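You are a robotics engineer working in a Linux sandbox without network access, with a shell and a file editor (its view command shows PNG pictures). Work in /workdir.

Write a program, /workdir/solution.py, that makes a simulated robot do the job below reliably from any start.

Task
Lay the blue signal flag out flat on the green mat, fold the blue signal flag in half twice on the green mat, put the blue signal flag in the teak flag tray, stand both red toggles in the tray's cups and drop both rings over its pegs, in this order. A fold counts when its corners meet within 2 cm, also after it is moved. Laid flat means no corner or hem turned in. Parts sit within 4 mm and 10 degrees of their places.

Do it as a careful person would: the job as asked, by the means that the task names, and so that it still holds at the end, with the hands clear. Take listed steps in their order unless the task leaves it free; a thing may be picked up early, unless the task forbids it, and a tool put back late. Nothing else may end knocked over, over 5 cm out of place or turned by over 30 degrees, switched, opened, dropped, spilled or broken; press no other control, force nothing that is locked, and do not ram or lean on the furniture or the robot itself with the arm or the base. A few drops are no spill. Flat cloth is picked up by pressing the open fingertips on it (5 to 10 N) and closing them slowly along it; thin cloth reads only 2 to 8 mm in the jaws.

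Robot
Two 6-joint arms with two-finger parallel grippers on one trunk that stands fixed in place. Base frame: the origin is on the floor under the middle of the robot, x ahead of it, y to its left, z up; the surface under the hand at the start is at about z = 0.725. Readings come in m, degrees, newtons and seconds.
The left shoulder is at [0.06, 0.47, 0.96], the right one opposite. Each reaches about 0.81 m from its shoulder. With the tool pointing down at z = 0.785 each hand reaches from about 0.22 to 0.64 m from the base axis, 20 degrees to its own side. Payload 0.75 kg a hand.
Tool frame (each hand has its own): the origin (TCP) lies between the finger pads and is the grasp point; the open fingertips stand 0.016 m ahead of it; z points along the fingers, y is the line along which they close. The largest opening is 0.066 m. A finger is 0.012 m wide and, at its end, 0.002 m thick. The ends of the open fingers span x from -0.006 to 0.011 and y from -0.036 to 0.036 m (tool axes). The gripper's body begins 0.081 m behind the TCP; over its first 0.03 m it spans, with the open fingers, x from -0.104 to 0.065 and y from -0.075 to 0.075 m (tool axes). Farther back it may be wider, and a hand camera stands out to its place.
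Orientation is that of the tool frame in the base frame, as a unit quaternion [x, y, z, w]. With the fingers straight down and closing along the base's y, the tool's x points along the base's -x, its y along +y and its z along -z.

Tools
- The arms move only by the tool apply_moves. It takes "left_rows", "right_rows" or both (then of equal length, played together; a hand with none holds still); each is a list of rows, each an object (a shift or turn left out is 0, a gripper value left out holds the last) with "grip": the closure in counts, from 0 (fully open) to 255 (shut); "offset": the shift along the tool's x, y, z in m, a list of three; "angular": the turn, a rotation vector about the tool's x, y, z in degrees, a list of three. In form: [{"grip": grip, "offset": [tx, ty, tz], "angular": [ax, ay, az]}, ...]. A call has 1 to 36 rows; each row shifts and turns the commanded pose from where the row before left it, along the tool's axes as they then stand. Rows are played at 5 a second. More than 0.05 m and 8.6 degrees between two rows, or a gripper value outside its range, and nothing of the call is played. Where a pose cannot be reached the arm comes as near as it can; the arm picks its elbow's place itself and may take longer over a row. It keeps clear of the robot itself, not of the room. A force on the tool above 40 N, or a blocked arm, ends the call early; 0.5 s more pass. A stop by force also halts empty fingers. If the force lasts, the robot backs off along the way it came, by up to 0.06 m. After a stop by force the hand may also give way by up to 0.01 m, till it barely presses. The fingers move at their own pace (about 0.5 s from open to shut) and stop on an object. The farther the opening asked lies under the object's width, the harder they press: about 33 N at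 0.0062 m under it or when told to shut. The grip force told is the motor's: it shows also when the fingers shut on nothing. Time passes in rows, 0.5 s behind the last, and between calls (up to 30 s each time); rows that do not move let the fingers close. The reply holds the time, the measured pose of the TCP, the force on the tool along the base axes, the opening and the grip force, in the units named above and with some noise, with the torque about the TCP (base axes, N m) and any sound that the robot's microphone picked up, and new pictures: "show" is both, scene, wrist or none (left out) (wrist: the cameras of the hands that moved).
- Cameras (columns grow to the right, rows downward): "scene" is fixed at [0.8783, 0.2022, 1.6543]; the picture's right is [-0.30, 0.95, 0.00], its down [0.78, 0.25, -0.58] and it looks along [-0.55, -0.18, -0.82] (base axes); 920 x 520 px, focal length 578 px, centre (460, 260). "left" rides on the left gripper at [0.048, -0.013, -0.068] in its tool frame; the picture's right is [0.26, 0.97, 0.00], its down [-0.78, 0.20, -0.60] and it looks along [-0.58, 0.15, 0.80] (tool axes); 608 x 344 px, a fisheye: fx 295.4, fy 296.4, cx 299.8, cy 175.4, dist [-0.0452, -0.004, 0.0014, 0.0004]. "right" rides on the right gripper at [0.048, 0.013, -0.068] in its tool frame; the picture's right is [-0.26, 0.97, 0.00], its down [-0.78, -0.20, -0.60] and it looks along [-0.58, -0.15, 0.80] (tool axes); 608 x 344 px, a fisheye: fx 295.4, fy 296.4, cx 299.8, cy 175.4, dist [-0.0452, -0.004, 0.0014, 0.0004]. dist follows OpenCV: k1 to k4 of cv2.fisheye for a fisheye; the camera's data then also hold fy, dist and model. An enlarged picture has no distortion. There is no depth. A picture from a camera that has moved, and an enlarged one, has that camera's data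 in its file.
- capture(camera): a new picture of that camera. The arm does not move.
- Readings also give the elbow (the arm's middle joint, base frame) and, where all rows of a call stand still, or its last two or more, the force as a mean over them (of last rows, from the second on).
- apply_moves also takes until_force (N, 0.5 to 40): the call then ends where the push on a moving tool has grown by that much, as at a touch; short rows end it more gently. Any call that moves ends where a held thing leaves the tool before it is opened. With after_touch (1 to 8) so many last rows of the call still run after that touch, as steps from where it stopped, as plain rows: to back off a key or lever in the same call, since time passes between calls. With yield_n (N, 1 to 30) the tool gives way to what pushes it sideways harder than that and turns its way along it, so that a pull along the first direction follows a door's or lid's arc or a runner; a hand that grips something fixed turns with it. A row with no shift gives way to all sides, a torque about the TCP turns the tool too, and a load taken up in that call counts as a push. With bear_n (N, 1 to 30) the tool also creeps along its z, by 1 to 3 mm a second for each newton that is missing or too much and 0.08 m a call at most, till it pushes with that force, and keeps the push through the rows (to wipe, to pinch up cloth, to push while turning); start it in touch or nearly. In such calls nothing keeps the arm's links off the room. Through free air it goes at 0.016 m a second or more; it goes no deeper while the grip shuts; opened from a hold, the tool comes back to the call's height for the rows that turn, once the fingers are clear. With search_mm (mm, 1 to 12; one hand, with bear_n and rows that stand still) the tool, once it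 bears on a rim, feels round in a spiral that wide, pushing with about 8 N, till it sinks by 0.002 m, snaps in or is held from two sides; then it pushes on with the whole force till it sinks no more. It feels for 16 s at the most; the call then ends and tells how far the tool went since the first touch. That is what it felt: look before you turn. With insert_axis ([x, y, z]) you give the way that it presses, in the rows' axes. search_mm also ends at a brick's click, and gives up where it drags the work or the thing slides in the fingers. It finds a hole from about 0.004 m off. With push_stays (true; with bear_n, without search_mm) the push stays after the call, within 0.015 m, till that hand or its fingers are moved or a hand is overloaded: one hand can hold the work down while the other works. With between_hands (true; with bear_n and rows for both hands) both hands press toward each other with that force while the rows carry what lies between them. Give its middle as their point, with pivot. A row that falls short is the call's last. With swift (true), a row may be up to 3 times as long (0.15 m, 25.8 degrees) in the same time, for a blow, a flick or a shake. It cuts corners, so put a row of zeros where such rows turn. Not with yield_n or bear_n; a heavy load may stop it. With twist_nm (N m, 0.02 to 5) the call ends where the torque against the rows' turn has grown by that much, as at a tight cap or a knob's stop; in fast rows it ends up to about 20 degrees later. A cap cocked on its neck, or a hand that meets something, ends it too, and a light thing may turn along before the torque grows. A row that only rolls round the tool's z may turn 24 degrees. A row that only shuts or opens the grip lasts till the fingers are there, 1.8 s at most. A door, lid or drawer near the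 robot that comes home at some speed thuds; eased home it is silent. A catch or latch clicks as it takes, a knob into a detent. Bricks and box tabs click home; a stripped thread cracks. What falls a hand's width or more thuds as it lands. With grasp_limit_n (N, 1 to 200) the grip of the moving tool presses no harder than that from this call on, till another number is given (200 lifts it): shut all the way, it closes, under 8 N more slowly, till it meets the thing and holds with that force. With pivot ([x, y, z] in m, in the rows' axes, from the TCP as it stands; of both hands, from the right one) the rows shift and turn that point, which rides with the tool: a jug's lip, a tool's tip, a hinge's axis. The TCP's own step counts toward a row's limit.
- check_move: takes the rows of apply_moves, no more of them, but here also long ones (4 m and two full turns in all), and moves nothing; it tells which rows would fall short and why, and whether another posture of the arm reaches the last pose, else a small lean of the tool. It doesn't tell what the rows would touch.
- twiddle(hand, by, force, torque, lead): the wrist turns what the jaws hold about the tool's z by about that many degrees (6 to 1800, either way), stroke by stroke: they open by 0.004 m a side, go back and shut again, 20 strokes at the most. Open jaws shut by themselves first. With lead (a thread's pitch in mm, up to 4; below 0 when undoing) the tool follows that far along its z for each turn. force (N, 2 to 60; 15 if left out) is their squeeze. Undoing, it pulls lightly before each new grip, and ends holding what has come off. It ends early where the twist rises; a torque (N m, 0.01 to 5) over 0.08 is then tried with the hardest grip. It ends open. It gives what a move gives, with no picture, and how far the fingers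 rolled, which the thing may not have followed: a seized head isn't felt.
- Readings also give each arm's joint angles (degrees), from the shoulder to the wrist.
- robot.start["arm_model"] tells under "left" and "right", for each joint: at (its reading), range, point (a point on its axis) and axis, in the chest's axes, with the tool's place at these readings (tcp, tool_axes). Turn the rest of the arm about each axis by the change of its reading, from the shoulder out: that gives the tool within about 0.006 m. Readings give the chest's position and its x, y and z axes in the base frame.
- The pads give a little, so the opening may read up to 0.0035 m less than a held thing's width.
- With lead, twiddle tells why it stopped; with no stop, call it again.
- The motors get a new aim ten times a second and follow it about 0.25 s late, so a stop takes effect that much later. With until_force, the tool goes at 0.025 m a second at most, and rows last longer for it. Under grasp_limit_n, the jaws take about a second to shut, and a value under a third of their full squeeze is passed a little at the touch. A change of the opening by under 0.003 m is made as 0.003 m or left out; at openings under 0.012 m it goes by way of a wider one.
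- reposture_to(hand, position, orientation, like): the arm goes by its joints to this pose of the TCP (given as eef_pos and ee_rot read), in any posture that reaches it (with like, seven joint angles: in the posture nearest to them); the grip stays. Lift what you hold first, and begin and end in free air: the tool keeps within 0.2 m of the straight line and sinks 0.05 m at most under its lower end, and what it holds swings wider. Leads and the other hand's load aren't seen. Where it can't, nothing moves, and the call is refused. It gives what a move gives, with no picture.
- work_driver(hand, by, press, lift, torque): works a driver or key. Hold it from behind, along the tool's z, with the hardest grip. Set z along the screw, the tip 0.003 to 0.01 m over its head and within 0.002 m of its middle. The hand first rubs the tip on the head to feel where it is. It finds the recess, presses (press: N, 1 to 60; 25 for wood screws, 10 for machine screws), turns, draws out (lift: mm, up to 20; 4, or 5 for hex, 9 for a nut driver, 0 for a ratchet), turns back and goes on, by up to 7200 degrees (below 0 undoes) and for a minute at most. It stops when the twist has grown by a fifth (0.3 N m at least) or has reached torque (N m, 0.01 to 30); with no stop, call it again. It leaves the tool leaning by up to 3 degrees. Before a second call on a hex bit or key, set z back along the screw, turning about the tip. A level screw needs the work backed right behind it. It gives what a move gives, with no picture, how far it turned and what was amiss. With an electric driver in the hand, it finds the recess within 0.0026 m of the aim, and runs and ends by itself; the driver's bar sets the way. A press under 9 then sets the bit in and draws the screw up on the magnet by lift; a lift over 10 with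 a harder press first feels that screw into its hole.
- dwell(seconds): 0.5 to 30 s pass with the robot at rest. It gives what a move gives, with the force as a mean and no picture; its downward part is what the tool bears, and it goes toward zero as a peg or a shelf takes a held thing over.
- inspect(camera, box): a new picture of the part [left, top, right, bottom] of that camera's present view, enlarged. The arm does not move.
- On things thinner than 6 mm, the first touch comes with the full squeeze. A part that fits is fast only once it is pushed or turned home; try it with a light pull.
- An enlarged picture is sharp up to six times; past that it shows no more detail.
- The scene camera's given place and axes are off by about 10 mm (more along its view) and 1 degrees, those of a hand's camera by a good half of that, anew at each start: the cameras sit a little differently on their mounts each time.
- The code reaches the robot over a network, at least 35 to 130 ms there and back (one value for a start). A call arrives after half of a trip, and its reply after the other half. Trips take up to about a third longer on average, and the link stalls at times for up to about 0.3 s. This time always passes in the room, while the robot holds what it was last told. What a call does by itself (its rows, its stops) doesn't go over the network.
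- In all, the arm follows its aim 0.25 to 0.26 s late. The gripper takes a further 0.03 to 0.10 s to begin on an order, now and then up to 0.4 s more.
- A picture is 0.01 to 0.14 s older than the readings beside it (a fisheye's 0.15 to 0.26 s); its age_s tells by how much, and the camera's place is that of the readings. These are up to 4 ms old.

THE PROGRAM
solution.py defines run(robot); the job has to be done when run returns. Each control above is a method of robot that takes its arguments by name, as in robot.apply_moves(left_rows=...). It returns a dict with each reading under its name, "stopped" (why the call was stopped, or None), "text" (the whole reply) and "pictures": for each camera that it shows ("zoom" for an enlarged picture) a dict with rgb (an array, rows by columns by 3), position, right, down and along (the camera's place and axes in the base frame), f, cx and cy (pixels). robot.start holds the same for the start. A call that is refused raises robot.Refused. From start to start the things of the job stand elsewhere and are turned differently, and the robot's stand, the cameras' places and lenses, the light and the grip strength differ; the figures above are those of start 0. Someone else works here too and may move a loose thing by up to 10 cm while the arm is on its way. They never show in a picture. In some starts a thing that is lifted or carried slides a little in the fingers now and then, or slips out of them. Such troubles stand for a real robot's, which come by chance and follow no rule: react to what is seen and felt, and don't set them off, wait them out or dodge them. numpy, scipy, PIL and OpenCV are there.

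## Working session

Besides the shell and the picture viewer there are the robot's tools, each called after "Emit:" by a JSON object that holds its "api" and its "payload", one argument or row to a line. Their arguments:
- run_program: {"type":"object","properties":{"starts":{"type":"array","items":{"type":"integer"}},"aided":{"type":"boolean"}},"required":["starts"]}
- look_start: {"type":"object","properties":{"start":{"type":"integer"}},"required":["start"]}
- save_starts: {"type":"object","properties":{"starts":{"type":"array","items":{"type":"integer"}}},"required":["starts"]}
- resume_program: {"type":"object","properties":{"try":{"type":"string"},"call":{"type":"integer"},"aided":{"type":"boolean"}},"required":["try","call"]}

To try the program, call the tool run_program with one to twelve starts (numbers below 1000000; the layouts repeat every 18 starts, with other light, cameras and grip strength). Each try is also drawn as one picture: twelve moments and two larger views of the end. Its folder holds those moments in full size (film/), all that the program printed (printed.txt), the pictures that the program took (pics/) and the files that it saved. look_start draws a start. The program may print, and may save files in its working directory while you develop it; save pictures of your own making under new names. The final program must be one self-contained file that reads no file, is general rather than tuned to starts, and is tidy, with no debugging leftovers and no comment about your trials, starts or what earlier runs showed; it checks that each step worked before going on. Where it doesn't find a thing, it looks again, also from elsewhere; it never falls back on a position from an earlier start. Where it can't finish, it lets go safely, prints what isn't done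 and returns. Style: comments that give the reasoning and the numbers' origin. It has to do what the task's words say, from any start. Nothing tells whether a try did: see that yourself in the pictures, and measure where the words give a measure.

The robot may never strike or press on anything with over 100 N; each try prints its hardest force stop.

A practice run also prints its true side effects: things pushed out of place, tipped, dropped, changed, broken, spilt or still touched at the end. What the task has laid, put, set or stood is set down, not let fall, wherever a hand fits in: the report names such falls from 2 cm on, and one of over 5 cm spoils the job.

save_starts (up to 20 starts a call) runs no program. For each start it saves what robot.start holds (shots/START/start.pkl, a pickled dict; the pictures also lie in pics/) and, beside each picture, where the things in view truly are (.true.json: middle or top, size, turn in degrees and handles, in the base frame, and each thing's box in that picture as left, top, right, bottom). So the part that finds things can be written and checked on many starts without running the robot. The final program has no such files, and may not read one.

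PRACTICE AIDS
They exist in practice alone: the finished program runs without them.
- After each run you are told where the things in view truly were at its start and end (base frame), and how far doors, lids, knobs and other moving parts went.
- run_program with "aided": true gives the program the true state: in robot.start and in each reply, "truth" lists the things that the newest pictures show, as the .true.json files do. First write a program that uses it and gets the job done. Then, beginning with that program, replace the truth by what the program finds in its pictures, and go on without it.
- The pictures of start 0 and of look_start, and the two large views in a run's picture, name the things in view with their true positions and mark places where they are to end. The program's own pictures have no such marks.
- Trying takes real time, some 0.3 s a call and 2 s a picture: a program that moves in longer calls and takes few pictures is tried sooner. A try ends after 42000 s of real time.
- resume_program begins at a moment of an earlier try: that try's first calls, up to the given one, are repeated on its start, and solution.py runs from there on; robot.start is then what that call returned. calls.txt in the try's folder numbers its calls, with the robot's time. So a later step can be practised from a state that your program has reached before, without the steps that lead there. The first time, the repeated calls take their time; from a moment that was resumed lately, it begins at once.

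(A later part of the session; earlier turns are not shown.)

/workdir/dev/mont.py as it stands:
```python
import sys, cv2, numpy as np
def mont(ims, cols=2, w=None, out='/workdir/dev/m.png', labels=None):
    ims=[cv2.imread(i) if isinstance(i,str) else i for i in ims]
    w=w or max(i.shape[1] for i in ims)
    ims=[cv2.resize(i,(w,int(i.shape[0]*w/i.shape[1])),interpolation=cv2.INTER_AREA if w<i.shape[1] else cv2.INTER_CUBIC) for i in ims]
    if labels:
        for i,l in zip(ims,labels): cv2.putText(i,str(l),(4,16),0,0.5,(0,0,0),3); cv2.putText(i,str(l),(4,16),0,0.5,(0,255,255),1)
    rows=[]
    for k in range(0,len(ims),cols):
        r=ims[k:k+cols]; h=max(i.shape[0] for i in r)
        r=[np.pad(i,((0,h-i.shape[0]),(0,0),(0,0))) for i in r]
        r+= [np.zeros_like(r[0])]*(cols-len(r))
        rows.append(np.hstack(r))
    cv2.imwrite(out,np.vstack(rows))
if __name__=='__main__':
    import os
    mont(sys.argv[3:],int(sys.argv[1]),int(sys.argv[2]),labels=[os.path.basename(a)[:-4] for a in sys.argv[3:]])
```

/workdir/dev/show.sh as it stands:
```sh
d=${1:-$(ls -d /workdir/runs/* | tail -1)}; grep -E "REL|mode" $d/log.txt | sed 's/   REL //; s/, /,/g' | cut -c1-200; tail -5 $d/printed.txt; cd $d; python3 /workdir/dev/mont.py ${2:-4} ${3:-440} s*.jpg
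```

Emit:
{"api": "run_program", "payload": {
  "starts": [216,217,218,219,220,221,222,223,224,228,230,232],
  "aided": true
}}

```text
start 216: the program ran to its end; ended at 68 s after 56 calls; force stops 0; side effects: none; picture: runs/033_start216/film.png
truly, at the start (base frame, m): blue signal flag middle [0.416, 0.02, 0.732], its own corners [[0.277, 0.141, 0.725], [0.268, -0.113, 0.736], [0.568, -0.105, 0.725], [0.572, 0.09, 0.727]], 63% lying open; green mat top [0.415, 0.005, 0.725], turned -90.0 degrees; teak flag tray inside top [0.408, -0.359, 0.731], turned -66.0 degrees; teak flag tray middle [0.385, -0.369, 0.741], turned -66.0 degrees; flag toggle middle [0.268, 0.445, 0.747], turned 27.0 degrees; halyard ring middle [0.282, 0.4, 0.735], turned -65.0 degrees; flag toggle middle [0.329, 0.341, 0.756], turned -42.0 degrees; halyard ring middle [0.374, 0.336, 0.737], turned -177.0 degrees; toggle board middle [0.314, 0.325, 0.733], turned -98.0 degrees
truly, at the end (base frame, m): blue signal flag middle [0.393, 0.009, 0.732], its own corners [[0.347, 0.208, 0.725], [0.295, -0.162, 0.741], [0.549, -0.143, 0.725], [0.418, 0.189, 0.744]], 60% lying open; green mat top [0.415, 0.005, 0.725], turned -90.0 degrees; teak flag tray inside top [0.424, -0.46, 0.731], turned -67.0 degrees; teak flag tray middle [0.401, -0.47, 0.741], turned -67.0 degrees; flag toggle middle [0.268, 0.445, 0.747], turned 27.0 degrees; halyard ring middle [0.282, 0.4, 0.735], turned -65.0 degrees; flag toggle middle [0.329, 0.341, 0.756], turned -42.0 degrees; halyard ring middle [0.374, 0.336, 0.737], turned -177.0 degrees; toggle board middle [0.314, 0.325, 0.733], turned -98.0 degrees
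TROUBLE fold 1

start 217: the program ran to its end; ended at 145 s after 94 calls; force stops 0; side effects: none; picture: runs/033_start217/film.png
truly, at the start (base frame, m): blue signal flag middle [0.466, -0.03, 0.732], its own corners [[0.327, 0.091, 0.725], [0.318, -0.163, 0.736], [0.618, -0.155, 0.725], [0.622, 0.04, 0.727]], 63% lying open; green mat top [0.465, -0.045, 0.725], turned -90.0 degrees; teak flag tray inside top [0.512, -0.373, 0.731], turned -96.0 degrees; teak flag tray middle [0.487, -0.371, 0.741], turned -96.0 degrees; flag toggle middle [0.302, 0.32, 0.734], turned 84.0 degrees; halyard ring middle [0.382, 0.382, 0.728], turned -20.0 degrees; flag toggle middle [0.498, 0.3, 0.734], turned -92.0 degrees; halyard ring middle [0.351, 0.215, 0.737], turned 100.0 degrees; toggle board middle [0.394, 0.277, 0.733], turned -94.0 degrees
truly, at the end (base frame, m): blue signal flag middle [0.369, -0.098, 0.731], its own corners [[0.444, -0.209, 0.728], [0.429, -0.146, 0.725], [0.414, -0.175, 0.725], [0.44, -0.197, 0.737]], 23% lying open; green mat top [0.465, -0.045, 0.725], turned -90.0 degrees; teak flag tray inside top [0.518, -0.455, 0.731], turned -96.0 degrees; teak flag tray middle [0.493, -0.453, 0.741], turned -96.0 degrees; flag toggle middle [0.302, 0.32, 0.734], turned 84.0 degrees; halyard ring middle [0.382, 0.382, 0.728], turned -20.0 degrees; flag toggle middle [0.498, 0.3, 0.734], turned -92.0 degrees; halyard ring middle [0.351, 0.215, 0.737], turned 100.0 degrees; toggle board middle [0.394, 0.277, 0.733], turned -94.0 degrees

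start 218: the program ran to its end; ended at 138 s after 98 calls; force stops 0; side effects: none; picture: runs/033_start218/film.png
truly, at the start (base frame, m): blue signal flag middle [0.416, 0.07, 0.732], its own corners [[0.277, 0.191, 0.725], [0.268, -0.063, 0.736], [0.568, -0.055, 0.725], [0.572, 0.14, 0.727]], 63% lying open; green mat top [0.415, 0.055, 0.725], turned -90.0 degrees; teak flag tray inside top [0.47, -0.278, 0.731], turned -106.0 degrees; teak flag tray middle [0.446, -0.271, 0.741], turned -106.0 degrees; flag toggle middle [0.272, 0.475, 0.747], turned -56.0 degrees; halyard ring middle [0.261, 0.421, 0.728], turned -168.0 degrees; flag toggle middle [0.381, 0.326, 0.756], turned -105.0 degrees; halyard ring middle [0.289, 0.363, 0.737], turned -153.0 degrees; toggle board middle [0.35, 0.385, 0.733], turned -90.0 degrees
truly, at the end (base frame, m): blue signal flag middle [0.393, 0.11, 0.732], its own corners [[0.412, 0.228, 0.725], [0.415, 0.22, 0.727], [0.437, 0.208, 0.727], [0.427, 0.213, 0.725]], 25% lying open; green mat top [0.415, 0.055, 0.725], turned -90.0 degrees; teak flag tray inside top [0.467, -0.419, 0.731], turned -105.0 degrees; teak flag tray middle [0.443, -0.412, 0.741], turned -105.0 degrees; flag toggle middle [0.272, 0.475, 0.747], turned -56.0 degrees; halyard ring middle [0.261, 0.421, 0.728], turned -168.0 degrees; flag toggle middle [0.381, 0.326, 0.756], turned -105.0 degrees; halyard ring middle [0.289, 0.363, 0.737], turned -153.0 degrees; toggle board middle [0.35, 0.385, 0.733], turned -90.0 degrees

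start 219: the program ran to its end; ended at 126 s after 95 calls; force stops 0; side effects: none; picture: runs/033_start219/film.png
truly, at the start (base frame, m): blue signal flag middle [0.416, -0.03, 0.732], its own corners [[0.277, 0.091, 0.725], [0.268, -0.163, 0.736], [0.568, -0.155, 0.725], [0.572, 0.04, 0.727]], 63% lying open; green mat top [0.415, -0.045, 0.725], turned -90.0 degrees; teak flag tray inside top [0.394, -0.436, 0.731], turned -101.0 degrees; teak flag tray middle [0.369, -0.431, 0.741], turned -101.0 degrees; flag toggle middle [0.297, 0.31, 0.734], turned -86.0 degrees; halyard ring middle [0.353, 0.386, 0.728], turned -95.0 degrees; flag toggle middle [0.429, 0.309, 0.756], turned 125.0 degrees; halyard ring middle [0.327, 0.241, 0.737], turned 90.0 degrees; toggle board middle [0.389, 0.27, 0.733], turned -91.0 degrees
truly, at the end (base frame, m): blue signal flag middle [0.428, -0.108, 0.737], its own corners [[0.528, -0.123, 0.726], [0.46, -0.147, 0.725], [0.429, -0.114, 0.728], [0.448, -0.042, 0.726]], 29% lying open; green mat top [0.415, -0.045, 0.725], turned -90.0 degrees; teak flag tray inside top [0.434, -0.469, 0.731], turned -101.0 degrees; teak flag tray middle [0.41, -0.464, 0.741], turned -101.0 degrees; flag toggle middle [0.297, 0.31, 0.734], turned -86.0 degrees; halyard ring middle [0.353, 0.386, 0.728], turned -95.0 degrees; flag toggle middle [0.429, 0.309, 0.756], turned 125.0 degrees; halyard ring middle [0.327, 0.241, 0.737], turned 90.0 degrees; toggle board middle [0.389, 0.27, 0.733], turned -91.0 degrees

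start 220: the program ran to its end; ended at 132 s after 89 calls; force stops 0; side effects: none; picture: runs/033_start220/film.png
truly, at the start (base frame, m): blue signal flag middle [0.416, -0.03, 0.732], its own corners [[0.277, 0.091, 0.725], [0.268, -0.163, 0.736], [0.568, -0.155, 0.725], [0.572, 0.04, 0.727]], 63% lying open; green mat top [0.415, -0.045, 0.725], turned -90.0 degrees; teak flag tray inside top [0.422, -0.342, 0.731], turned -88.0 degrees; teak flag tray middle [0.397, -0.343, 0.741], turned -88.0 degrees; flag toggle middle [0.364, 0.338, 0.756], turned -177.0 degrees; halyard ring middle [0.373, 0.386, 0.728], turned -152.0 degrees; flag toggle middle [0.33, 0.276, 0.756], turned 63.0 degrees; halyard ring middle [0.31, 0.213, 0.737], turned 137.0 degrees; toggle board middle [0.345, 0.278, 0.733], turned -84.0 degrees
truly, at the end (base frame, m): blue signal flag middle [0.368, -0.092, 0.733], its own corners [[0.407, -0.211, 0.729], [0.436, -0.155, 0.726], [0.412, -0.178, 0.725], [0.407, -0.206, 0.737]], 23% lying open; green mat top [0.415, -0.045, 0.725], turned -90.0 degrees; teak flag tray inside top [0.422, -0.44, 0.731], turned -88.0 degrees; teak flag tray middle [0.397, -0.44, 0.741], turned -88.0 degrees; flag toggle middle [0.364, 0.338, 0.756], turned -177.0 degrees; halyard ring middle [0.373, 0.386, 0.728], turned -152.0 degrees; flag toggle middle [0.33, 0.276, 0.756], turned 63.0 degrees; halyard ring middle [0.31, 0.213, 0.737], turned 137.0 degrees; toggle board middle [0.345, 0.278, 0.733], turned -84.0 degrees

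start 221: the program ran to its end; ended at 108 s after 76 calls; force stops 0; side effects: none; picture: runs/033_start221/film.png
truly, at the start (base frame, m): blue signal flag middle [0.416, -0.03, 0.732], its own corners [[0.277, 0.091, 0.725], [0.268, -0.163, 0.736], [0.568, -0.155, 0.725], [0.572, 0.04, 0.727]], 63% lying open; green mat top [0.415, -0.045, 0.725], turned -90.0 degrees; teak flag tray inside top [0.41, -0.312, 0.731], turned -85.0 degrees; teak flag tray middle [0.385, -0.314, 0.741], turned -85.0 degrees; flag toggle middle [0.276, 0.396, 0.747], turned 141.0 degrees; halyard ring middle [0.334, 0.378, 0.728], turned -102.0 degrees; flag toggle middle [0.368, 0.281, 0.756], turned 175.0 degrees; halyard ring middle [0.416, 0.356, 0.734], turned -18.0 degrees; toggle board middle [0.35, 0.285, 0.733], turned -90.0 degrees
truly, at the end (base frame, m): blue signal flag middle [0.388, -0.035, 0.729], its own corners [[0.487, 0.121, 0.728], [0.476, -0.193, 0.725], [0.456, -0.201, 0.725], [0.461, 0.126, 0.739]], 44% lying open; green mat top [0.415, -0.045, 0.725], turned -90.0 degrees; teak flag tray inside top [0.412, -0.436, 0.731], turned -86.0 degrees; teak flag tray middle [0.387, -0.438, 0.741], turned -86.0 degrees; flag toggle middle [0.276, 0.396, 0.747], turned 141.0 degrees; halyard ring middle [0.334, 0.378, 0.728], turned -102.0 degrees; flag toggle middle [0.368, 0.281, 0.756], turned 175.0 degrees; halyard ring middle [0.416, 0.356, 0.734], turned -18.0 degrees; toggle board middle [0.35, 0.285, 0.733], turned -90.0 degrees

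start 222: the program ran to its end; ended at 125 s after 99 calls; force stops 1, the hardest at 40 N; side effects: none; picture: runs/033_start222/film.png
truly, at the start (base frame, m): blue signal flag middle [0.416, -0.03, 0.732], its own corners [[0.277, 0.091, 0.725], [0.268, -0.163, 0.736], [0.568, -0.155, 0.725], [0.572, 0.04, 0.727]], 63% lying open; green mat top [0.415, -0.045, 0.725], turned -90.0 degrees; teak flag tray inside top [0.438, -0.355, 0.731], turned -107.0 degrees; teak flag tray middle [0.414, -0.348, 0.741], turned -107.0 degrees; flag toggle middle [0.255, 0.336, 0.734], turned 96.0 degrees; halyard ring middle [0.384, 0.367, 0.728], turned 154.0 degrees; flag toggle middle [0.446, 0.286, 0.734], turned 96.0 degrees; halyard ring middle [0.39, 0.223, 0.737], turned 133.0 degrees; toggle board middle [0.35, 0.285, 0.733], turned -90.0 degrees
truly, at the end (base frame, m): blue signal flag middle [0.406, -0.097, 0.734], its own corners [[0.548, -0.211, 0.725], [0.447, -0.099, 0.725], [0.425, -0.168, 0.727], [0.399, -0.048, 0.736]], 32% lying open; green mat top [0.415, -0.045, 0.725], turned -90.0 degrees; teak flag tray inside top [0.441, -0.479, 0.731], turned -107.0 degrees; teak flag tray middle [0.417, -0.472, 0.741], turned -107.0 degrees; flag toggle middle [0.255, 0.336, 0.734], turned 96.0 degrees; halyard ring middle [0.384, 0.367, 0.728], turned 154.0 degrees; flag toggle middle [0.446, 0.286, 0.734], turned 96.0 degrees; halyard ring middle [0.39, 0.223, 0.737], turned 133.0 degrees; toggle board middle [0.35, 0.285, 0.733], turned -90.0 degrees

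start 223: the program ran to its end; ended at 131 s after 94 calls; force stops 0; side effects: none; picture: runs/033_start223/film.png
truly, at the start (base frame, m): blue signal flag middle [0.416, 0.07, 0.733], its own corners [[0.277, 0.192, 0.725], [0.267, -0.061, 0.735], [0.565, -0.05, 0.743], [0.572, 0.14, 0.727]], 62% lying open; green mat top [0.415, 0.055, 0.725], turned -90.0 degrees; teak flag tray inside top [0.468, -0.207, 0.731], turned -70.0 degrees; teak flag tray middle [0.445, -0.216, 0.741], turned -70.0 degrees; flag toggle middle [0.323, 0.516, 0.747], turned -12.0 degrees; halyard ring middle [0.268, 0.481, 0.728], turned -68.0 degrees; flag toggle middle [0.355, 0.326, 0.756], turned 142.0 degrees; halyard ring middle [0.403, 0.383, 0.737], turned -159.0 degrees; toggle board middle [0.352, 0.358, 0.733], turned -88.0 degrees
truly, at the end (base frame, m): blue signal flag middle [0.395, 0.104, 0.73], its own corners [[0.408, 0.23, 0.725], [0.435, 0.205, 0.726], [0.437, 0.192, 0.729], [0.436, 0.213, 0.725]], 26% lying open; green mat top [0.415, 0.055, 0.725], turned -90.0 degrees; teak flag tray inside top [0.474, -0.371, 0.731], turned -70.0 degrees; teak flag tray middle [0.451, -0.379, 0.741], turned -70.0 degrees; flag toggle middle [0.323, 0.516, 0.747], turned -12.0 degrees; halyard ring middle [0.268, 0.481, 0.728], turned -68.0 degrees; flag toggle middle [0.355, 0.326, 0.756], turned 142.0 degrees; halyard ring middle [0.403, 0.383, 0.737], turned -159.0 degrees; toggle board middle [0.352, 0.358, 0.733], turned -88.0 degrees

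start 224: the program ran to its end; ended at 145 s after 96 calls; force stops 0; side effects: none; picture: runs/033_start224/film.png
truly, at the start (base frame, m): blue signal flag middle [0.416, -0.03, 0.732], its own corners [[0.277, 0.091, 0.725], [0.268, -0.163, 0.736], [0.568, -0.155, 0.725], [0.572, 0.04, 0.727]], 63% lying open; green mat top [0.415, -0.045, 0.725], turned -90.0 degrees; teak flag tray inside top [0.459, -0.347, 0.731], turned -100.0 degrees; teak flag tray middle [0.434, -0.343, 0.741], turned -100.0 degrees; flag toggle middle [0.34, 0.346, 0.756], turned -167.0 degrees; halyard ring middle [0.254, 0.368, 0.728], turned -29.0 degrees; flag toggle middle [0.36, 0.224, 0.756], turned -50.0 degrees; halyard ring middle [0.286, 0.218, 0.735], turned -90.0 degrees; toggle board middle [0.35, 0.285, 0.733], turned -90.0 degrees
truly, at the end (base frame, m): blue signal flag middle [0.398, -0.113, 0.734], its own corners [[0.417, -0.232, 0.729], [0.404, -0.22, 0.725], [0.439, -0.215, 0.73], [0.429, -0.211, 0.737]], 24% lying open; green mat top [0.415, -0.045, 0.725], turned -90.0 degrees; teak flag tray inside top [0.458, -0.462, 0.731], turned -99.0 degrees; teak flag tray middle [0.433, -0.458, 0.741], turned -99.0 degrees; flag toggle middle [0.34, 0.346, 0.756], turned -167.0 degrees; halyard ring middle [0.254, 0.368, 0.728], turned -29.0 degrees; flag toggle middle [0.36, 0.224, 0.756], turned -50.0 degrees; halyard ring middle [0.286, 0.218, 0.735], turned -90.0 degrees; toggle board middle [0.35, 0.285, 0.733], turned -90.0 degrees

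start 228: the program ran to its end; ended at 116 s after 80 calls; force stops 0; side effects: none; picture: runs/033_start228/film.png
truly, at the start (base frame, m): blue signal flag middle [0.416, 0.12, 0.732], its own corners [[0.277, 0.241, 0.725], [0.268, -0.013, 0.736], [0.568, -0.005, 0.725], [0.572, 0.19, 0.727]], 63% lying open; green mat top [0.415, 0.105, 0.725], turned -90.0 degrees; teak flag tray inside top [0.432, -0.278, 0.731], turned -93.0 degrees; teak flag tray middle [0.407, -0.277, 0.741], turned -93.0 degrees; flag toggle middle [0.259, 0.498, 0.747], turned 37.0 degrees; halyard ring middle [0.362, 0.527, 0.728], turned -75.0 degrees; flag toggle middle [0.326, 0.372, 0.756], turned 173.0 degrees; halyard ring middle [0.32, 0.439, 0.737], turned 144.0 degrees; toggle board middle [0.35, 0.435, 0.733], turned -90.0 degrees
truly, at the end (base frame, m): blue signal flag middle [0.383, 0.096, 0.738], its own corners [[0.427, 0.234, 0.727], [0.485, -0.03, 0.725], [0.454, 0.156, 0.731], [0.418, 0.051, 0.73]], 28% lying open; green mat top [0.415, 0.105, 0.725], turned -90.0 degrees; teak flag tray inside top [0.43, -0.343, 0.731], turned -94.0 degrees; teak flag tray middle [0.405, -0.341, 0.741], turned -94.0 degrees; flag toggle middle [0.259, 0.498, 0.747], turned 37.0 degrees; halyard ring middle [0.362, 0.527, 0.728], turned -75.0 degrees; flag toggle middle [0.326, 0.372, 0.756], turned 173.0 degrees; halyard ring middle [0.32, 0.439, 0.737], turned 144.0 degrees; toggle board middle [0.35, 0.435, 0.733], turned -90.0 degrees

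start 230: the program ran to its end; ended at 128 s after 101 calls; force stops 0; side effects: none; picture: runs/033_start230/film.png
truly, at the start (base frame, m): blue signal flag middle [0.466, -0.08, 0.732], its own corners [[0.327, 0.041, 0.725], [0.318, -0.213, 0.736], [0.618, -0.205, 0.725], [0.622, -0.01, 0.727]], 63% lying open; green mat top [0.465, -0.095, 0.725], turned -90.0 degrees; teak flag tray inside top [0.493, -0.411, 0.731], turned -72.0 degrees; teak flag tray middle [0.469, -0.418, 0.741], turned -72.0 degrees; flag toggle middle [0.437, 0.36, 0.747], turned -60.0 degrees; halyard ring middle [0.351, 0.316, 0.728], turned 21.0 degrees; flag toggle middle [0.305, 0.219, 0.734], turned 82.0 degrees; halyard ring middle [0.39, 0.246, 0.741], turned 167.0 degrees; toggle board middle [0.4, 0.235, 0.733], turned -90.0 degrees
truly, at the end (base frame, m): blue signal flag middle [0.388, -0.063, 0.729], its own corners [[0.48, 0.097, 0.728], [0.445, -0.219, 0.725], [0.459, -0.231, 0.725], [0.464, 0.106, 0.738]], 42% lying open; green mat top [0.465, -0.095, 0.725], turned -90.0 degrees; teak flag tray inside top [0.488, -0.451, 0.731], turned -73.0 degrees; teak flag tray middle [0.464, -0.458, 0.741], turned -73.0 degrees; flag toggle middle [0.437, 0.36, 0.747], turned -60.0 degrees; halyard ring middle [0.351, 0.316, 0.728], turned 21.0 degrees; flag toggle middle [0.305, 0.219, 0.734], turned 82.0 degrees; halyard ring middle [0.39, 0.246, 0.741], turned 167.0 degrees; toggle board middle [0.4, 0.235, 0.733], turned -90.0 degrees

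start 232: the program ran to its end; ended at 110 s after 85 calls; force stops 0; side effects: none; picture: runs/033_start232/film.png
truly, at the start (base frame, m): blue signal flag middle [0.416, 0.12, 0.732], its own corners [[0.277, 0.241, 0.725], [0.268, -0.013, 0.736], [0.568, -0.005, 0.725], [0.572, 0.19, 0.727]], 63% lying open; green mat top [0.415, 0.105, 0.725], turned -90.0 degrees; teak flag tray inside top [0.39, -0.242, 0.731], turned -84.0 degrees; teak flag tray middle [0.365, -0.245, 0.741], turned -84.0 degrees; flag toggle middle [0.323, 0.539, 0.747], turned 119.0 degrees; halyard ring middle [0.299, 0.465, 0.742], turned 133.0 degrees; flag toggle middle [0.326, 0.34, 0.734], turned 2.0 degrees; halyard ring middle [0.318, 0.403, 0.744], turned -90.0 degrees; toggle board middle [0.35, 0.435, 0.733], turned -90.0 degrees
truly, at the end (base frame, m): blue signal flag middle [0.421, 0.072, 0.727], its own corners [[0.292, 0.264, 0.725], [0.266, -0.106, 0.74], [0.563, -0.113, 0.725], [0.565, 0.247, 0.734]], 95% lying open; green mat top [0.415, 0.105, 0.725], turned -90.0 degrees; teak flag tray inside top [0.413, -0.34, 0.731], turned -84.0 degrees; teak flag tray middle [0.388, -0.343, 0.741], turned -84.0 degrees; flag toggle middle [0.323, 0.539, 0.747], turned 119.0 degrees; halyard ring middle [0.299, 0.465, 0.742], turned 133.0 degrees; flag toggle middle [0.326, 0.34, 0.734], turned 2.0 degrees; halyard ring middle [0.318, 0.403, 0.744], turned -90.0 degrees; toggle board middle [0.35, 0.435, 0.733], turned -90.0 degrees; teak scrubbing brush middle [0.895, -0.265, 0.745], turned -97.0 degrees
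TROUBLE the flag does not lie flat
```

```bash
cd /workdir; for s in 216 217 218 219 220 221 222 223 224 228 230 232; do echo "== $s"; grep -E "^mode|^P FOLD1|hem|miss|^Q (pinched|hang|FOLD2|scooped|in)|STOP|UNREACHED|TROUBLE" runs/033_start$s/log.txt | sed 's/, /,/g; s/ top 0.[0-9]*//; s/o2=.*run2/run2/; s/ o3.*//' | cut -c1-150; done
```

```text
== 216
mode mode=0 bias=0.008 run2=0.09
   STOP 62.5 stopped in row 3 (right hand): the held thing left the tool; the comma
P FOLD1   t68 L short/in/z [-71,20] [0,19] R [-254,19] [16,0] at [352,209] [300,-161] 0.6 0.762
TROUBLE fold 1
== 217
mode mode=45 bias=0.004 run2=0.06
P FOLD1   t68 L short/in/z [6,12] [2,13] R [14,-2] [0,0] at [447,160] [446,-219] 0.45 0.742
   hem [4,0,0] offset 10 gap 29
   miss [ 0.8 -0.9] [-0.4 -0. ] None
Q pinched t94 MAX 313 at [484,-28] [[1,157,3],[9,-149,0],[0,-156,0],[-10,148,14]] open 0.39 w0.0 w1.7 
Q hang    t103 MAX 96 at [602,-215] [[26,-30,117],[-28,16,90],[-46,4,100],[48,11,116]] open 0.12 w0.0 w1.7 
Q FOLD2   t119 MAX 65 at [438,-180] [[12,-28,3],[-3,35,0],[-19,7,0],[9,-15,12]] open 0.23 w16.0 w65.8 
Q scooped t132 MAX 65 at [426,-179] [[12,-27,3],[-2,36,0],[-18,8,0],[8,-16,12]] open 0.22 w16.0 w0.0 
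Q in      t141 MAX 65 at [428,-181] [[12,-27,3],[-3,36,0],[-18,7,0],[8,-15,12]] open 0.23 w16.0 w0.0 
== 218
mode mode=0 bias=0.01 run2=0.09
P FOLD1   t58 L short/in/z [15,8] [3,15] R [13,0] [0,1] at [452,223] [452,-157] 0.48 0.741
   hem [6,0,0] offset 14 gap 38
   miss [1.1 2.9] [-0.3 -1. ] 0.1
   STOP 82.8 stopped in row 1 (right hand): the held thing left the tool; the comma
   STOP 87.5 stopped in row 2 (right hand): the held thing left the tool; the comma
Q pinched t90 MAX 320 at [475,39] [[8,154,2],[13,-150,0],[-4,-162,0],[-16,158,14]] open 0.45 w2.0 w0.0 
Q hang    t99 MAX 84 at [562,218] [[-4,13,99],[6,4,97],[40,-1,74],[-42,-17,79]] open 0.12 w1.8 w0.0 
Q FOLD2   t112 MAX 32 at [424,220] [[-11,11,0],[-8,3,2],[14,-9,2],[4,-4,0]] open 0.25 w15.5 w66.0 
Q scooped t126 MAX 32 at [424,220] [[-11,11,0],[-8,3,2],[14,-9,2],[4,-4,0]] open 0.25 w15.5 w0.0 
Q in      t134 MAX 32 at [424,220] [[-11,11,0],[-8,3,2],[14,-9,2],[4,-4,0]] open 0.25 w15.5 w0.0 
== 219
mode mode=90 bias=0.004 run2=0.06
P FOLD1   t65 L short/in/z [0,5] [3,12] R [-3,1] [0,0] at [449,151] [438,-228] 0.46 0.743
   hem [5,0,0] offset -2 gap 35
   miss [ 0.6 -4.4] [ 1.9 -2.1] None
   miss [-2.7  4.1] [-1.4  4.6] None
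   miss [-0.3 -0.9] [ 1.4 -1.7] None
Q pinched t105 MAX 352 at [458,-53] [[24,175,3],[-24,-174,0],[-22,-173,0],[22,171,11]] open 0.44 w0.0 w1.5 
Q hang    t114 MAX 130 at [503,-117] [[37,-12,2],[-32,-32,0],[-32,-14,43],[27,57,74]] open 0.2 w0.0 w1.5 
Q FOLD2   t126 MAX 114 at [457,-107] [[62,-16,1],[-6,-40,0],[-37,-8,3],[-18,64,1]] open 0.29 w16.1 w66.0 
== 220
mode mode=45 bias=0.004 run2=0.09
P FOLD1   t61 L short/in/z [4,1] [2,12] R [-5,1] [0,0] at [452,156] [443,-221] 0.47 0.741
   hem [4,0,0] offset -1 gap 17
   miss [ 1.5 -1.3] [-0.5 -1.2] None
Q pinched t86 MAX 313 at [462,-26] [[-17,154,2],[15,-156,0],[23,-148,0],[-21,150,11]] open 0.4 w0.0 w1.8 
Q hang    t96 MAX 95 at [611,-215] [[19,-21,114],[-13,18,68],[-49,2,90],[43,2,112]] open 0.12 w0.0 w1.8 
Q FOLD2   t109 MAX 63 at [424,-188] [[-9,-24,4],[20,32,1],[-4,9,0],[-9,-19,12]] open 0.23 w16.0 w66.0 
Q scooped t121 MAX 63 at [424,-188] [[-9,-24,4],[20,32,1],[-4,9,0],[-9,-19,12]] open 0.23 w16.0 w0.0 
Q in      t129 MAX 63 at [424,-188] [[-9,-24,4],[20,32,1],[-4,9,0],[-9,-19,12]] open 0.23 w16.0 w0.0 
== 221
mode mode=0 bias=0.01 run2=0.06
P FOLD1   t62 L short/in/z [14,6] [3,11] R [14,0] [0,1] at [448,154] [447,-226] 0.45 0.745
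   hem [3,0,0] offset 14 gap 40
   miss [ 1.2 -1.2] [0.5 2.1] -0.3
Q pinched t86 MAX 322 at [477,-35] [[15,153,3],[7,-152,0],[-12,-162,0],[-10,160,14]] open 0.44 w0.0 w0.0 
Q hang    t95 MAX 327 at [474,-37] [[17,158,3],[6,-156,0],[-14,-164,0],[-9,163,14]] open 0.44 w0.0 w0.0 
Q FOLD2   t108 MAX 327 at [474,-37] [[17,158,3],[6,-156,0],[-14,-164,0],[-9,163,14]] open 0.44 w16.0 w65.9 
== 222
mode mode=90 bias=0.004 run2=0.09
P FOLD1   t60 L short/in/z [-2,5] [2,15] R [-1,1] [0,0] at [437,156] [436,-223] 0.43 0.745
   hem [7,0,0] offset -2 gap 36
   miss [-0.1 -2.7] [3.5 0.4] None
   miss [-1.7 -1.4] [-3.6 -2.5] None
   miss [-0.2  1. ] [1.3 3.1] None
   STOP 103.5 stopped in row 1 (left hand): the force on the tool passed its limit a
Q pinched t105 MAX 351 at [457,-39] [[6,178,3],[-8,-173,0],[-7,-173,0],[8,169,15]] open 0.4 w0.0 w1.5 
Q hang    t114 MAX 221 at [574,-147] [[94,-76,0],[-85,53,0],[31,-45,64],[-39,69,87]] open 0.19 w0.0 w1.5 
Q FOLD2   t125 MAX 221 at [455,-133] [[93,-79,0],[-8,32,0],[-30,-37,2],[-56,84,11]] open 0.32 w16.0 w65.7 
== 223
mode mode=0 bias=0.008 run2=0.06
P FOLD1   t59 L short/in/z [26,2] [3,15] R [15,5] [0,1] at [455,218] [449,-161] 0.48 0.742
   hem [2,0,0] offset 21 gap 39
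   miss [-0.6  0.7] [-0.1  3. ] 0.8
Q pinched t83 MAX 325 at [475,24] [[25,152,3],[-1,-159,0],[-18,-159,1],[-6,166,14]] open 0.44 w1.8 w0.0 
Q hang    t92 MAX 56 at [615,206] [[14,10,107],[4,1,93],[12,-22,68],[-30,10,73]] open 0.1 w1.6 w0.0 
Q FOLD2   t105 MAX 48 at [430,208] [[-21,20,0],[6,-5,1],[8,-18,4],[7,3,0]] open 0.26 w16.4 w65.6 
Q scooped t120 MAX 48 at [430,208] [[-21,20,0],[6,-5,1],[8,-18,4],[7,3,0]] open 0.26 w16.4 w0.0 
Q in      t128 MAX 48 at [430,208] [[-21,20,0],[6,-5,1],[8,-18,4],[7,3,0]] open 0.26 w16.4 w0.0 
== 224
mode mode=0 bias=0.01 run2=0.09
P FOLD1   t64 L short/in/z [23,3] [3,11] R [13,2] [0,1] at [461,152] [450,-225] 0.5 0.745
   hem [4,0,0] offset 18 gap 38
   miss [-0.1  1.7] [-0.5 -0. ] 1.4
   STOP 87.1 stopped in row 1 (left hand): the held thing left the tool; the comman
Q pinched t92 MAX 314 at [481,-31] [[11,153,3],[11,-152,0],[-6,-157,0],[-15,157,12]] open 0.45 w0.0 w2.0 
Q hang    t102 MAX 61 at [612,-227] [[5,-14,91],[0,-2,97],[-28,-3,52],[23,19,78]] open 0.12 w0.0 w1.8 
Q FOLD2   t119 MAX 36 at [427,-219] [[-5,-13,4],[-18,-1,0],[17,5,5],[7,9,12]] open 0.24 w16.0 w65.5 
Q scooped t132 MAX 36 at [427,-219] [[-5,-13,4],[-18,-1,0],[17,5,5],[7,9,12]] open 0.24 w16.0 w0.0 
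Q in      t141 MAX 36 at [427,-219] [[-5,-13,4],[-18,-1,0],[17,5,5],[7,9,12]] open 0.24 w16.0 w0.0 
== 228
mode mode=90 bias=0.004 run2=0.06
P FOLD1   t65 L short/in/z [-2,5] [3,14] R [-3,2] [0,0] at [444,255] [438,-123] 0.44 0.743
   hem [2,0,0] offset -3 gap 38
   miss [ 1.7 -4. ] [-1.8  1.9] None
Q pinched t94 MAX 349 at [459,72] [[2,173,3],[-5,-176,0],[4,-167,0],[0,169,15]] open 0.42 w1.6 w0.0 
Q hang    t104 MAX 256 at [556,111] [[-49,115,2],[19,-132,0],[19,60,32],[12,-44,72]] open 0.24 w1.4 w0.0 
Q FOLD2   t116 MAX 270 at [444,106] [[-19,131,2],[39,-133,0],[8,53,6],[-28,-52,5]] open 0.28 w15.8 w66.0 
== 230
mode mode=0 bias=0.008 run2=0.09
P FOLD1   t60 L short/in/z [8,1] [3,10] R [-15,-14] [0,0] at [447,130] [418,-233] 0.45 0.747
   hem [9,0,0] offset -4 gap 37
   miss [-0.2  0.7] [2.5 2.6] -0.5
   miss [-2.3 -2.6] [-2.5 -2.4] -1.3
   miss [1. 0.] [ 3.7 -0. ] -2.5
Q pinched t106 MAX 335 at [461,-60] [[18,158,2],[-17,-156,0],[-3,-168,0],[2,166,13]] open 0.42 w0.0 w0.0 
Q hang    t116 MAX 337 at [461,-60] [[18,158,3],[-17,-157,0],[-3,-169,0],[2,168,13]] open 0.42 w0.0 w0.0 
Q FOLD2   t128 MAX 337 at [461,-59] [[18,159,3],[-17,-157,0],[-3,-169,0],[2,168,13]] open 0.42 w16.3 w66.0 
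== 232
mode mode=45 bias=0.004 run2=0.06
TROUBLE the flag does not lie flat
```

```bash
cd /workdir; python3 dev/mont.py 4 480 runs/033_start218/*_{hemzl,shutl,shutr,halfs,hangs,FOLD2r}.jpg runs/033_start218/*_downzl.jpg runs/033_start221/*_downzr.jpg runs/033_start221/*_shut{l,r}.jpg runs/033_start224/*_shut{l,r}.jpg runs/033_start224/*_{halfs,hangs,FOLD2r}.jpg runs/033_start220/*_shutr.jpg; grep stroke runs/033_start218/log.txt | tail -8;  grep stroke runs/033_start221/log.txt | tail -5
```

```text
     stroke r 0.12 z3.5 F12 w42.8 | l 0.36 z2.1 F16 w44.5 | 
     stroke r -0.40 z2.9 F14 w38.5 | l -0.14 z1.9 F16 w38.0 | 
     stroke r -0.48 z2.9 F21 w30.0 | l 0.07 z1.8 F15 w31.0 | 
     stroke r -0.61 z2.8 F5 w18.7 | l 0.07 z2.0 F4 w17.7 | stopped in row 1 (right hand): the held thing left
     stroke r -0.07 z2.9 F16 w20.0 | l -0.17 z1.8 F13 w20.0 | 
     stroke r -0.50 z2.9 F7 w0.0 | l 0.39 z2.0 F4 w2.0 | stopped in row 2 (right hand): the held thing left
     stroke r -0.10 z2.9 F16 w0.0 | l -0.20 z1.6 F15 w2.0 | 
     stroke r -1.34 z16.3 F1 w51.0 | 
     stroke l 0.29 z3.4 F11 w43.7 | r 0.12 z2.2 F12 w43.5 | 
     stroke l 0.34 z3.3 F18 w40.3 | r -0.23 z1.8 F11 w38.0 | 
     stroke l 0.41 z3.3 F16 w34.0 | r 0.44 z1.8 F16 w29.4 | 
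     stroke l 0.32 z3.5 F16 w22.1 | r 0.09 z2.1 F10 w17.8 | 
     stroke l 0.34 z3.4 F18 w0.0 | r 0.09 z2.1 F14 w0.0 | 
```

View /workdir/dev/m.png

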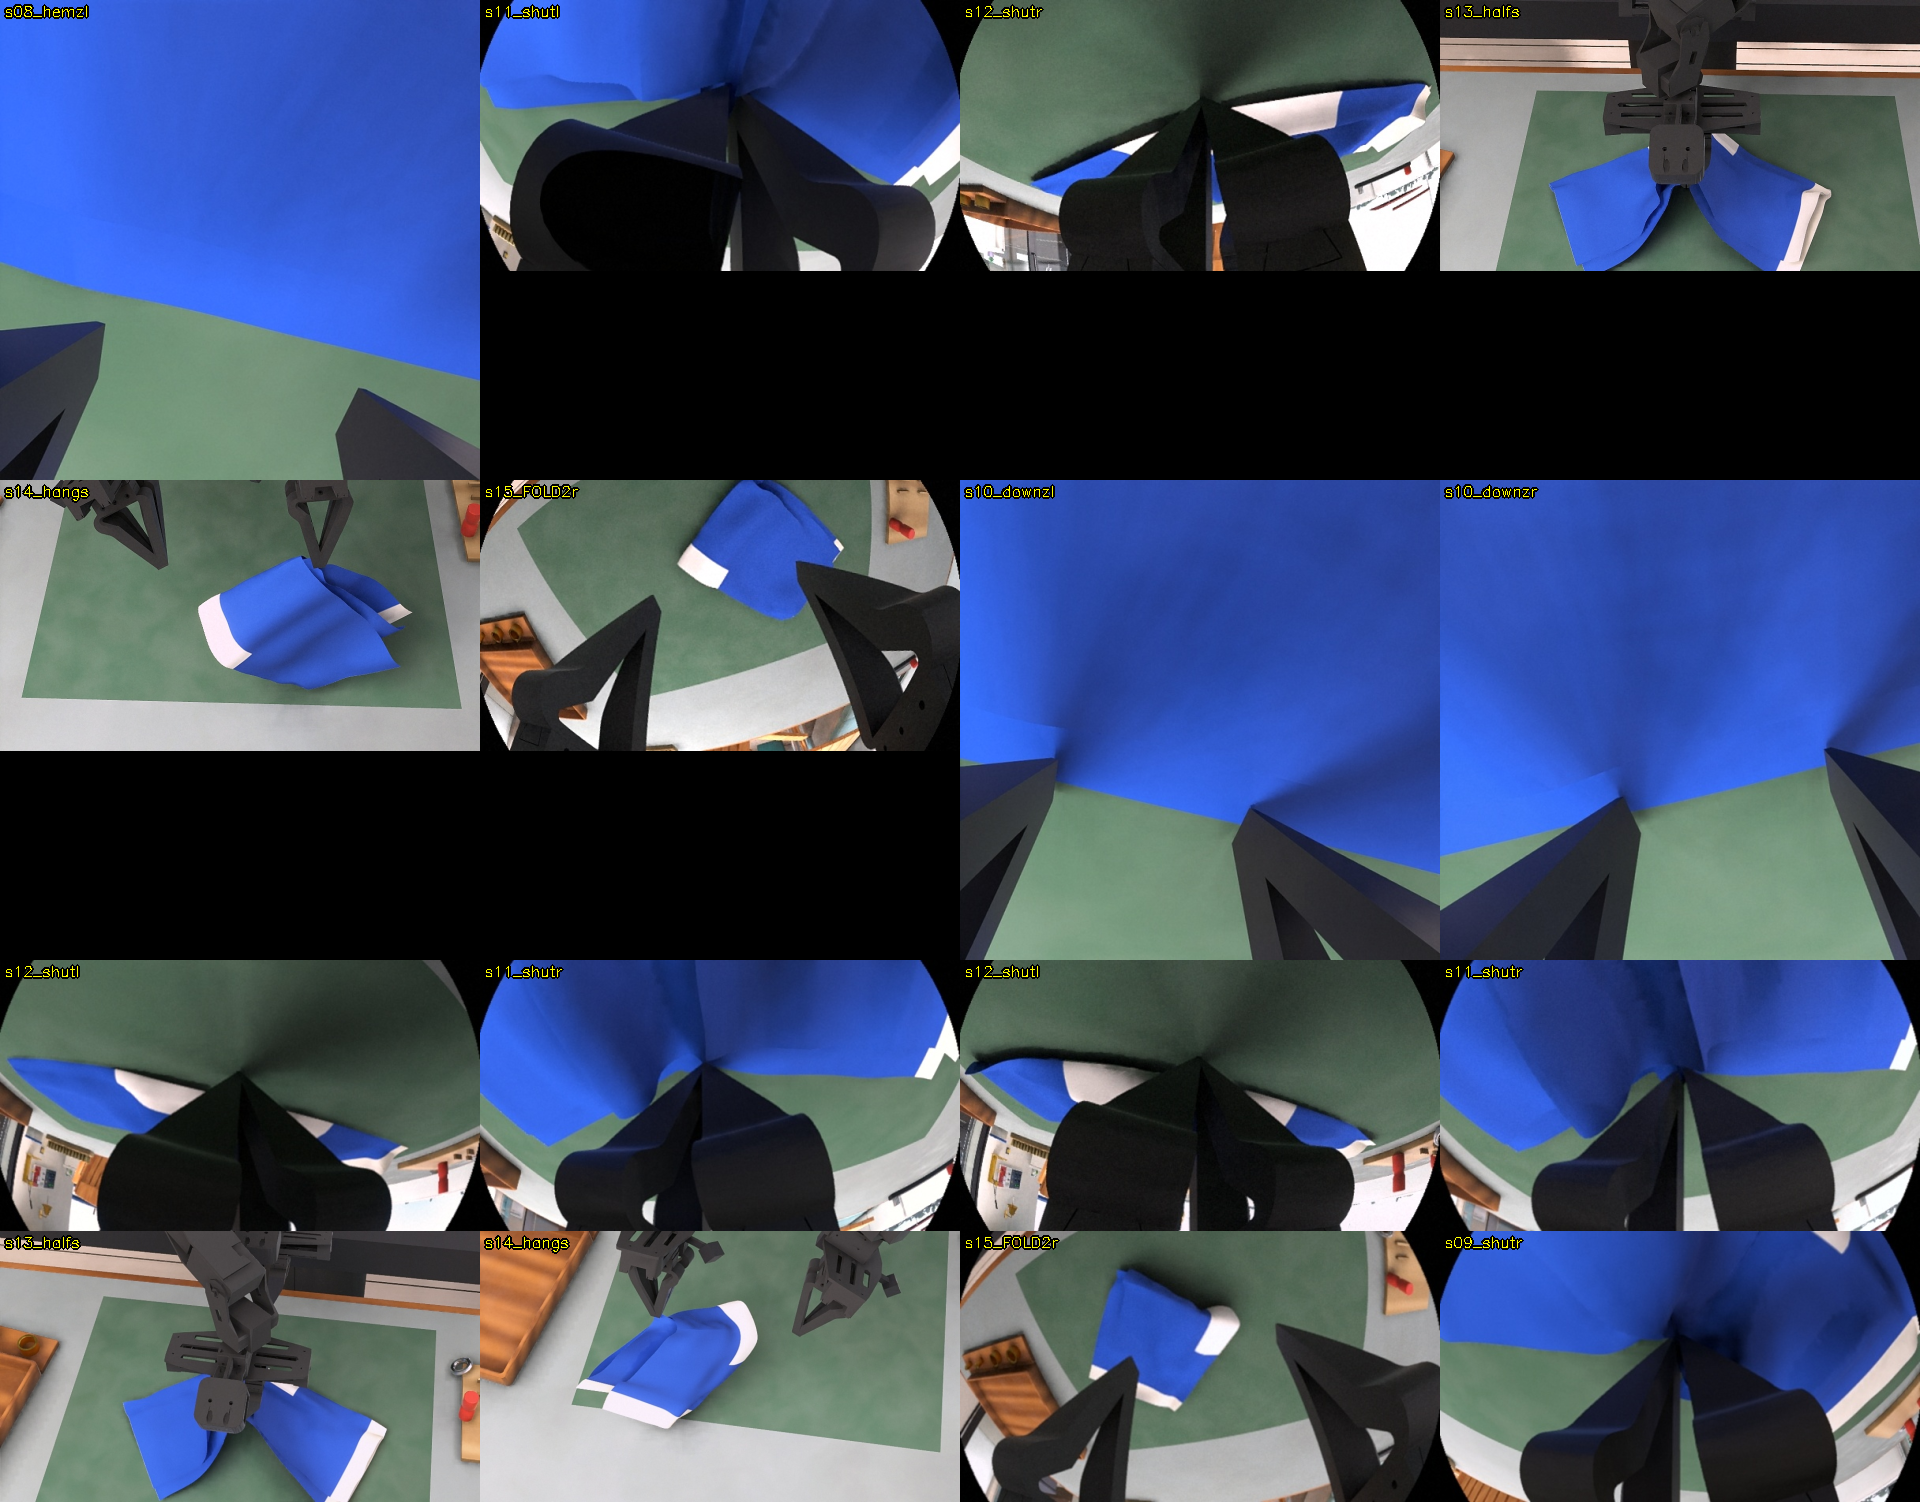

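```bash
cd /workdir; grep -vE "stroke" runs/033_start232/log.txt | sed 's/, /,/g' | cut -c1-170 | tail -22; grep -E "PINCH|flat=|exact|outer" runs/033_start230/log.txt | sed 's/, /,/g'| cut -c1-170;  python3 dev/mont.py 4 480 $(ls runs/033_start232/*sides*.jpg | tail -4) $(ls runs/033_start230/*sides*.jpg | tail -2) runs/033_start220/*FOLD2z*.jpg runs/033_start218/*FOLD2z*.jpg
```

```text
   station 0.05 [17,11,-3,16]
   V outer [-2,-2] [-1,1] [2,2] [4,1]
   V exact [-3,-2] [1,0] [4,1] [-4,8]
S flat=False t47 C [[275,259,0],[274,-111,15],[572,-100,0],[551,264,14]] d03 276 d12 299 MAX 466 open 0.95 top 0.741 
   station -0.05 [18,11,-1,15]
   V outer [-4,-2] [-1,1] [2,4] [3,1]
   V exact [-5,-2] [1,0] [4,3] [-4,6]
S flat=False t59 C [[298,267,0],[275,-104,15],[573,-105,0],[571,256,11]] d03 273 d12 298 MAX 466 open 0.95 top 0.74 
   station 0.05 [20,9,-1,20]
   V outer [-2,-3] [0,1] [3,4] [2,1]
   V exact [-3,-1] [2,0] [5,3] [-2,6]
S flat=False t72 C [[274,259,0],[272,-110,15],[570,-100,0],[549,267,12]] d03 275 d12 299 MAX 468 open 0.94 top 0.74 
   station -0.05 [20,13,-1,14]
   V outer [-4,-2] [0,0] [3,4] [1,1]
   V exact [-4,-1] [2,-1] [4,3] [-4,5]
S flat=False t84 C [[296,267,0],[268,-101,14],[566,-112,0],[569,257,9]] d03 273 d12 299 MAX 468 open 0.95 top 0.739 
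   station 0.05 [22,11,-1,12]
   V outer [-2,-3] [0,0] [1,3] [4,1]
   V exact [-3,0] [2,-1] [2,3] [0,6]
S flat=False t99 C [[273,257,0],[272,-106,15],[570,-100,0],[546,271,11]] d03 274 d12 298 MAX 466 open 0.95 top 0.74 
   station -0.05 [21,18,1,9]
TROUBLE the flag does not lie flat
   V outer [-2,-3] [-1,-1] [-1,3] [-1,4]
   V exact [-5,0] [1,-1] [1,1] [10,31]
S flat=False t22 C [[326,43,0],[317,-211,11],[617,-203,0],[621,-8,2]] d03 299 d12 300 MAX 381 open 0.63 top 0.755 
   V outer [-1,-3] [-1,0] [0,2] [5,0]
   V exact [-3,-2] [0,-1] [3,0] [-2,8]
S flat=True t35 C [[283,130,0],[279,-239,11],[578,-249,0],[580,124,16]] d03 297 d12 299 MAX 480 open 1.0 top 0.741 
PINCH l w1.9 aim [0,2,0] d [121,114] r w2.0 aim [-3,-1,0] d [122,107]
```

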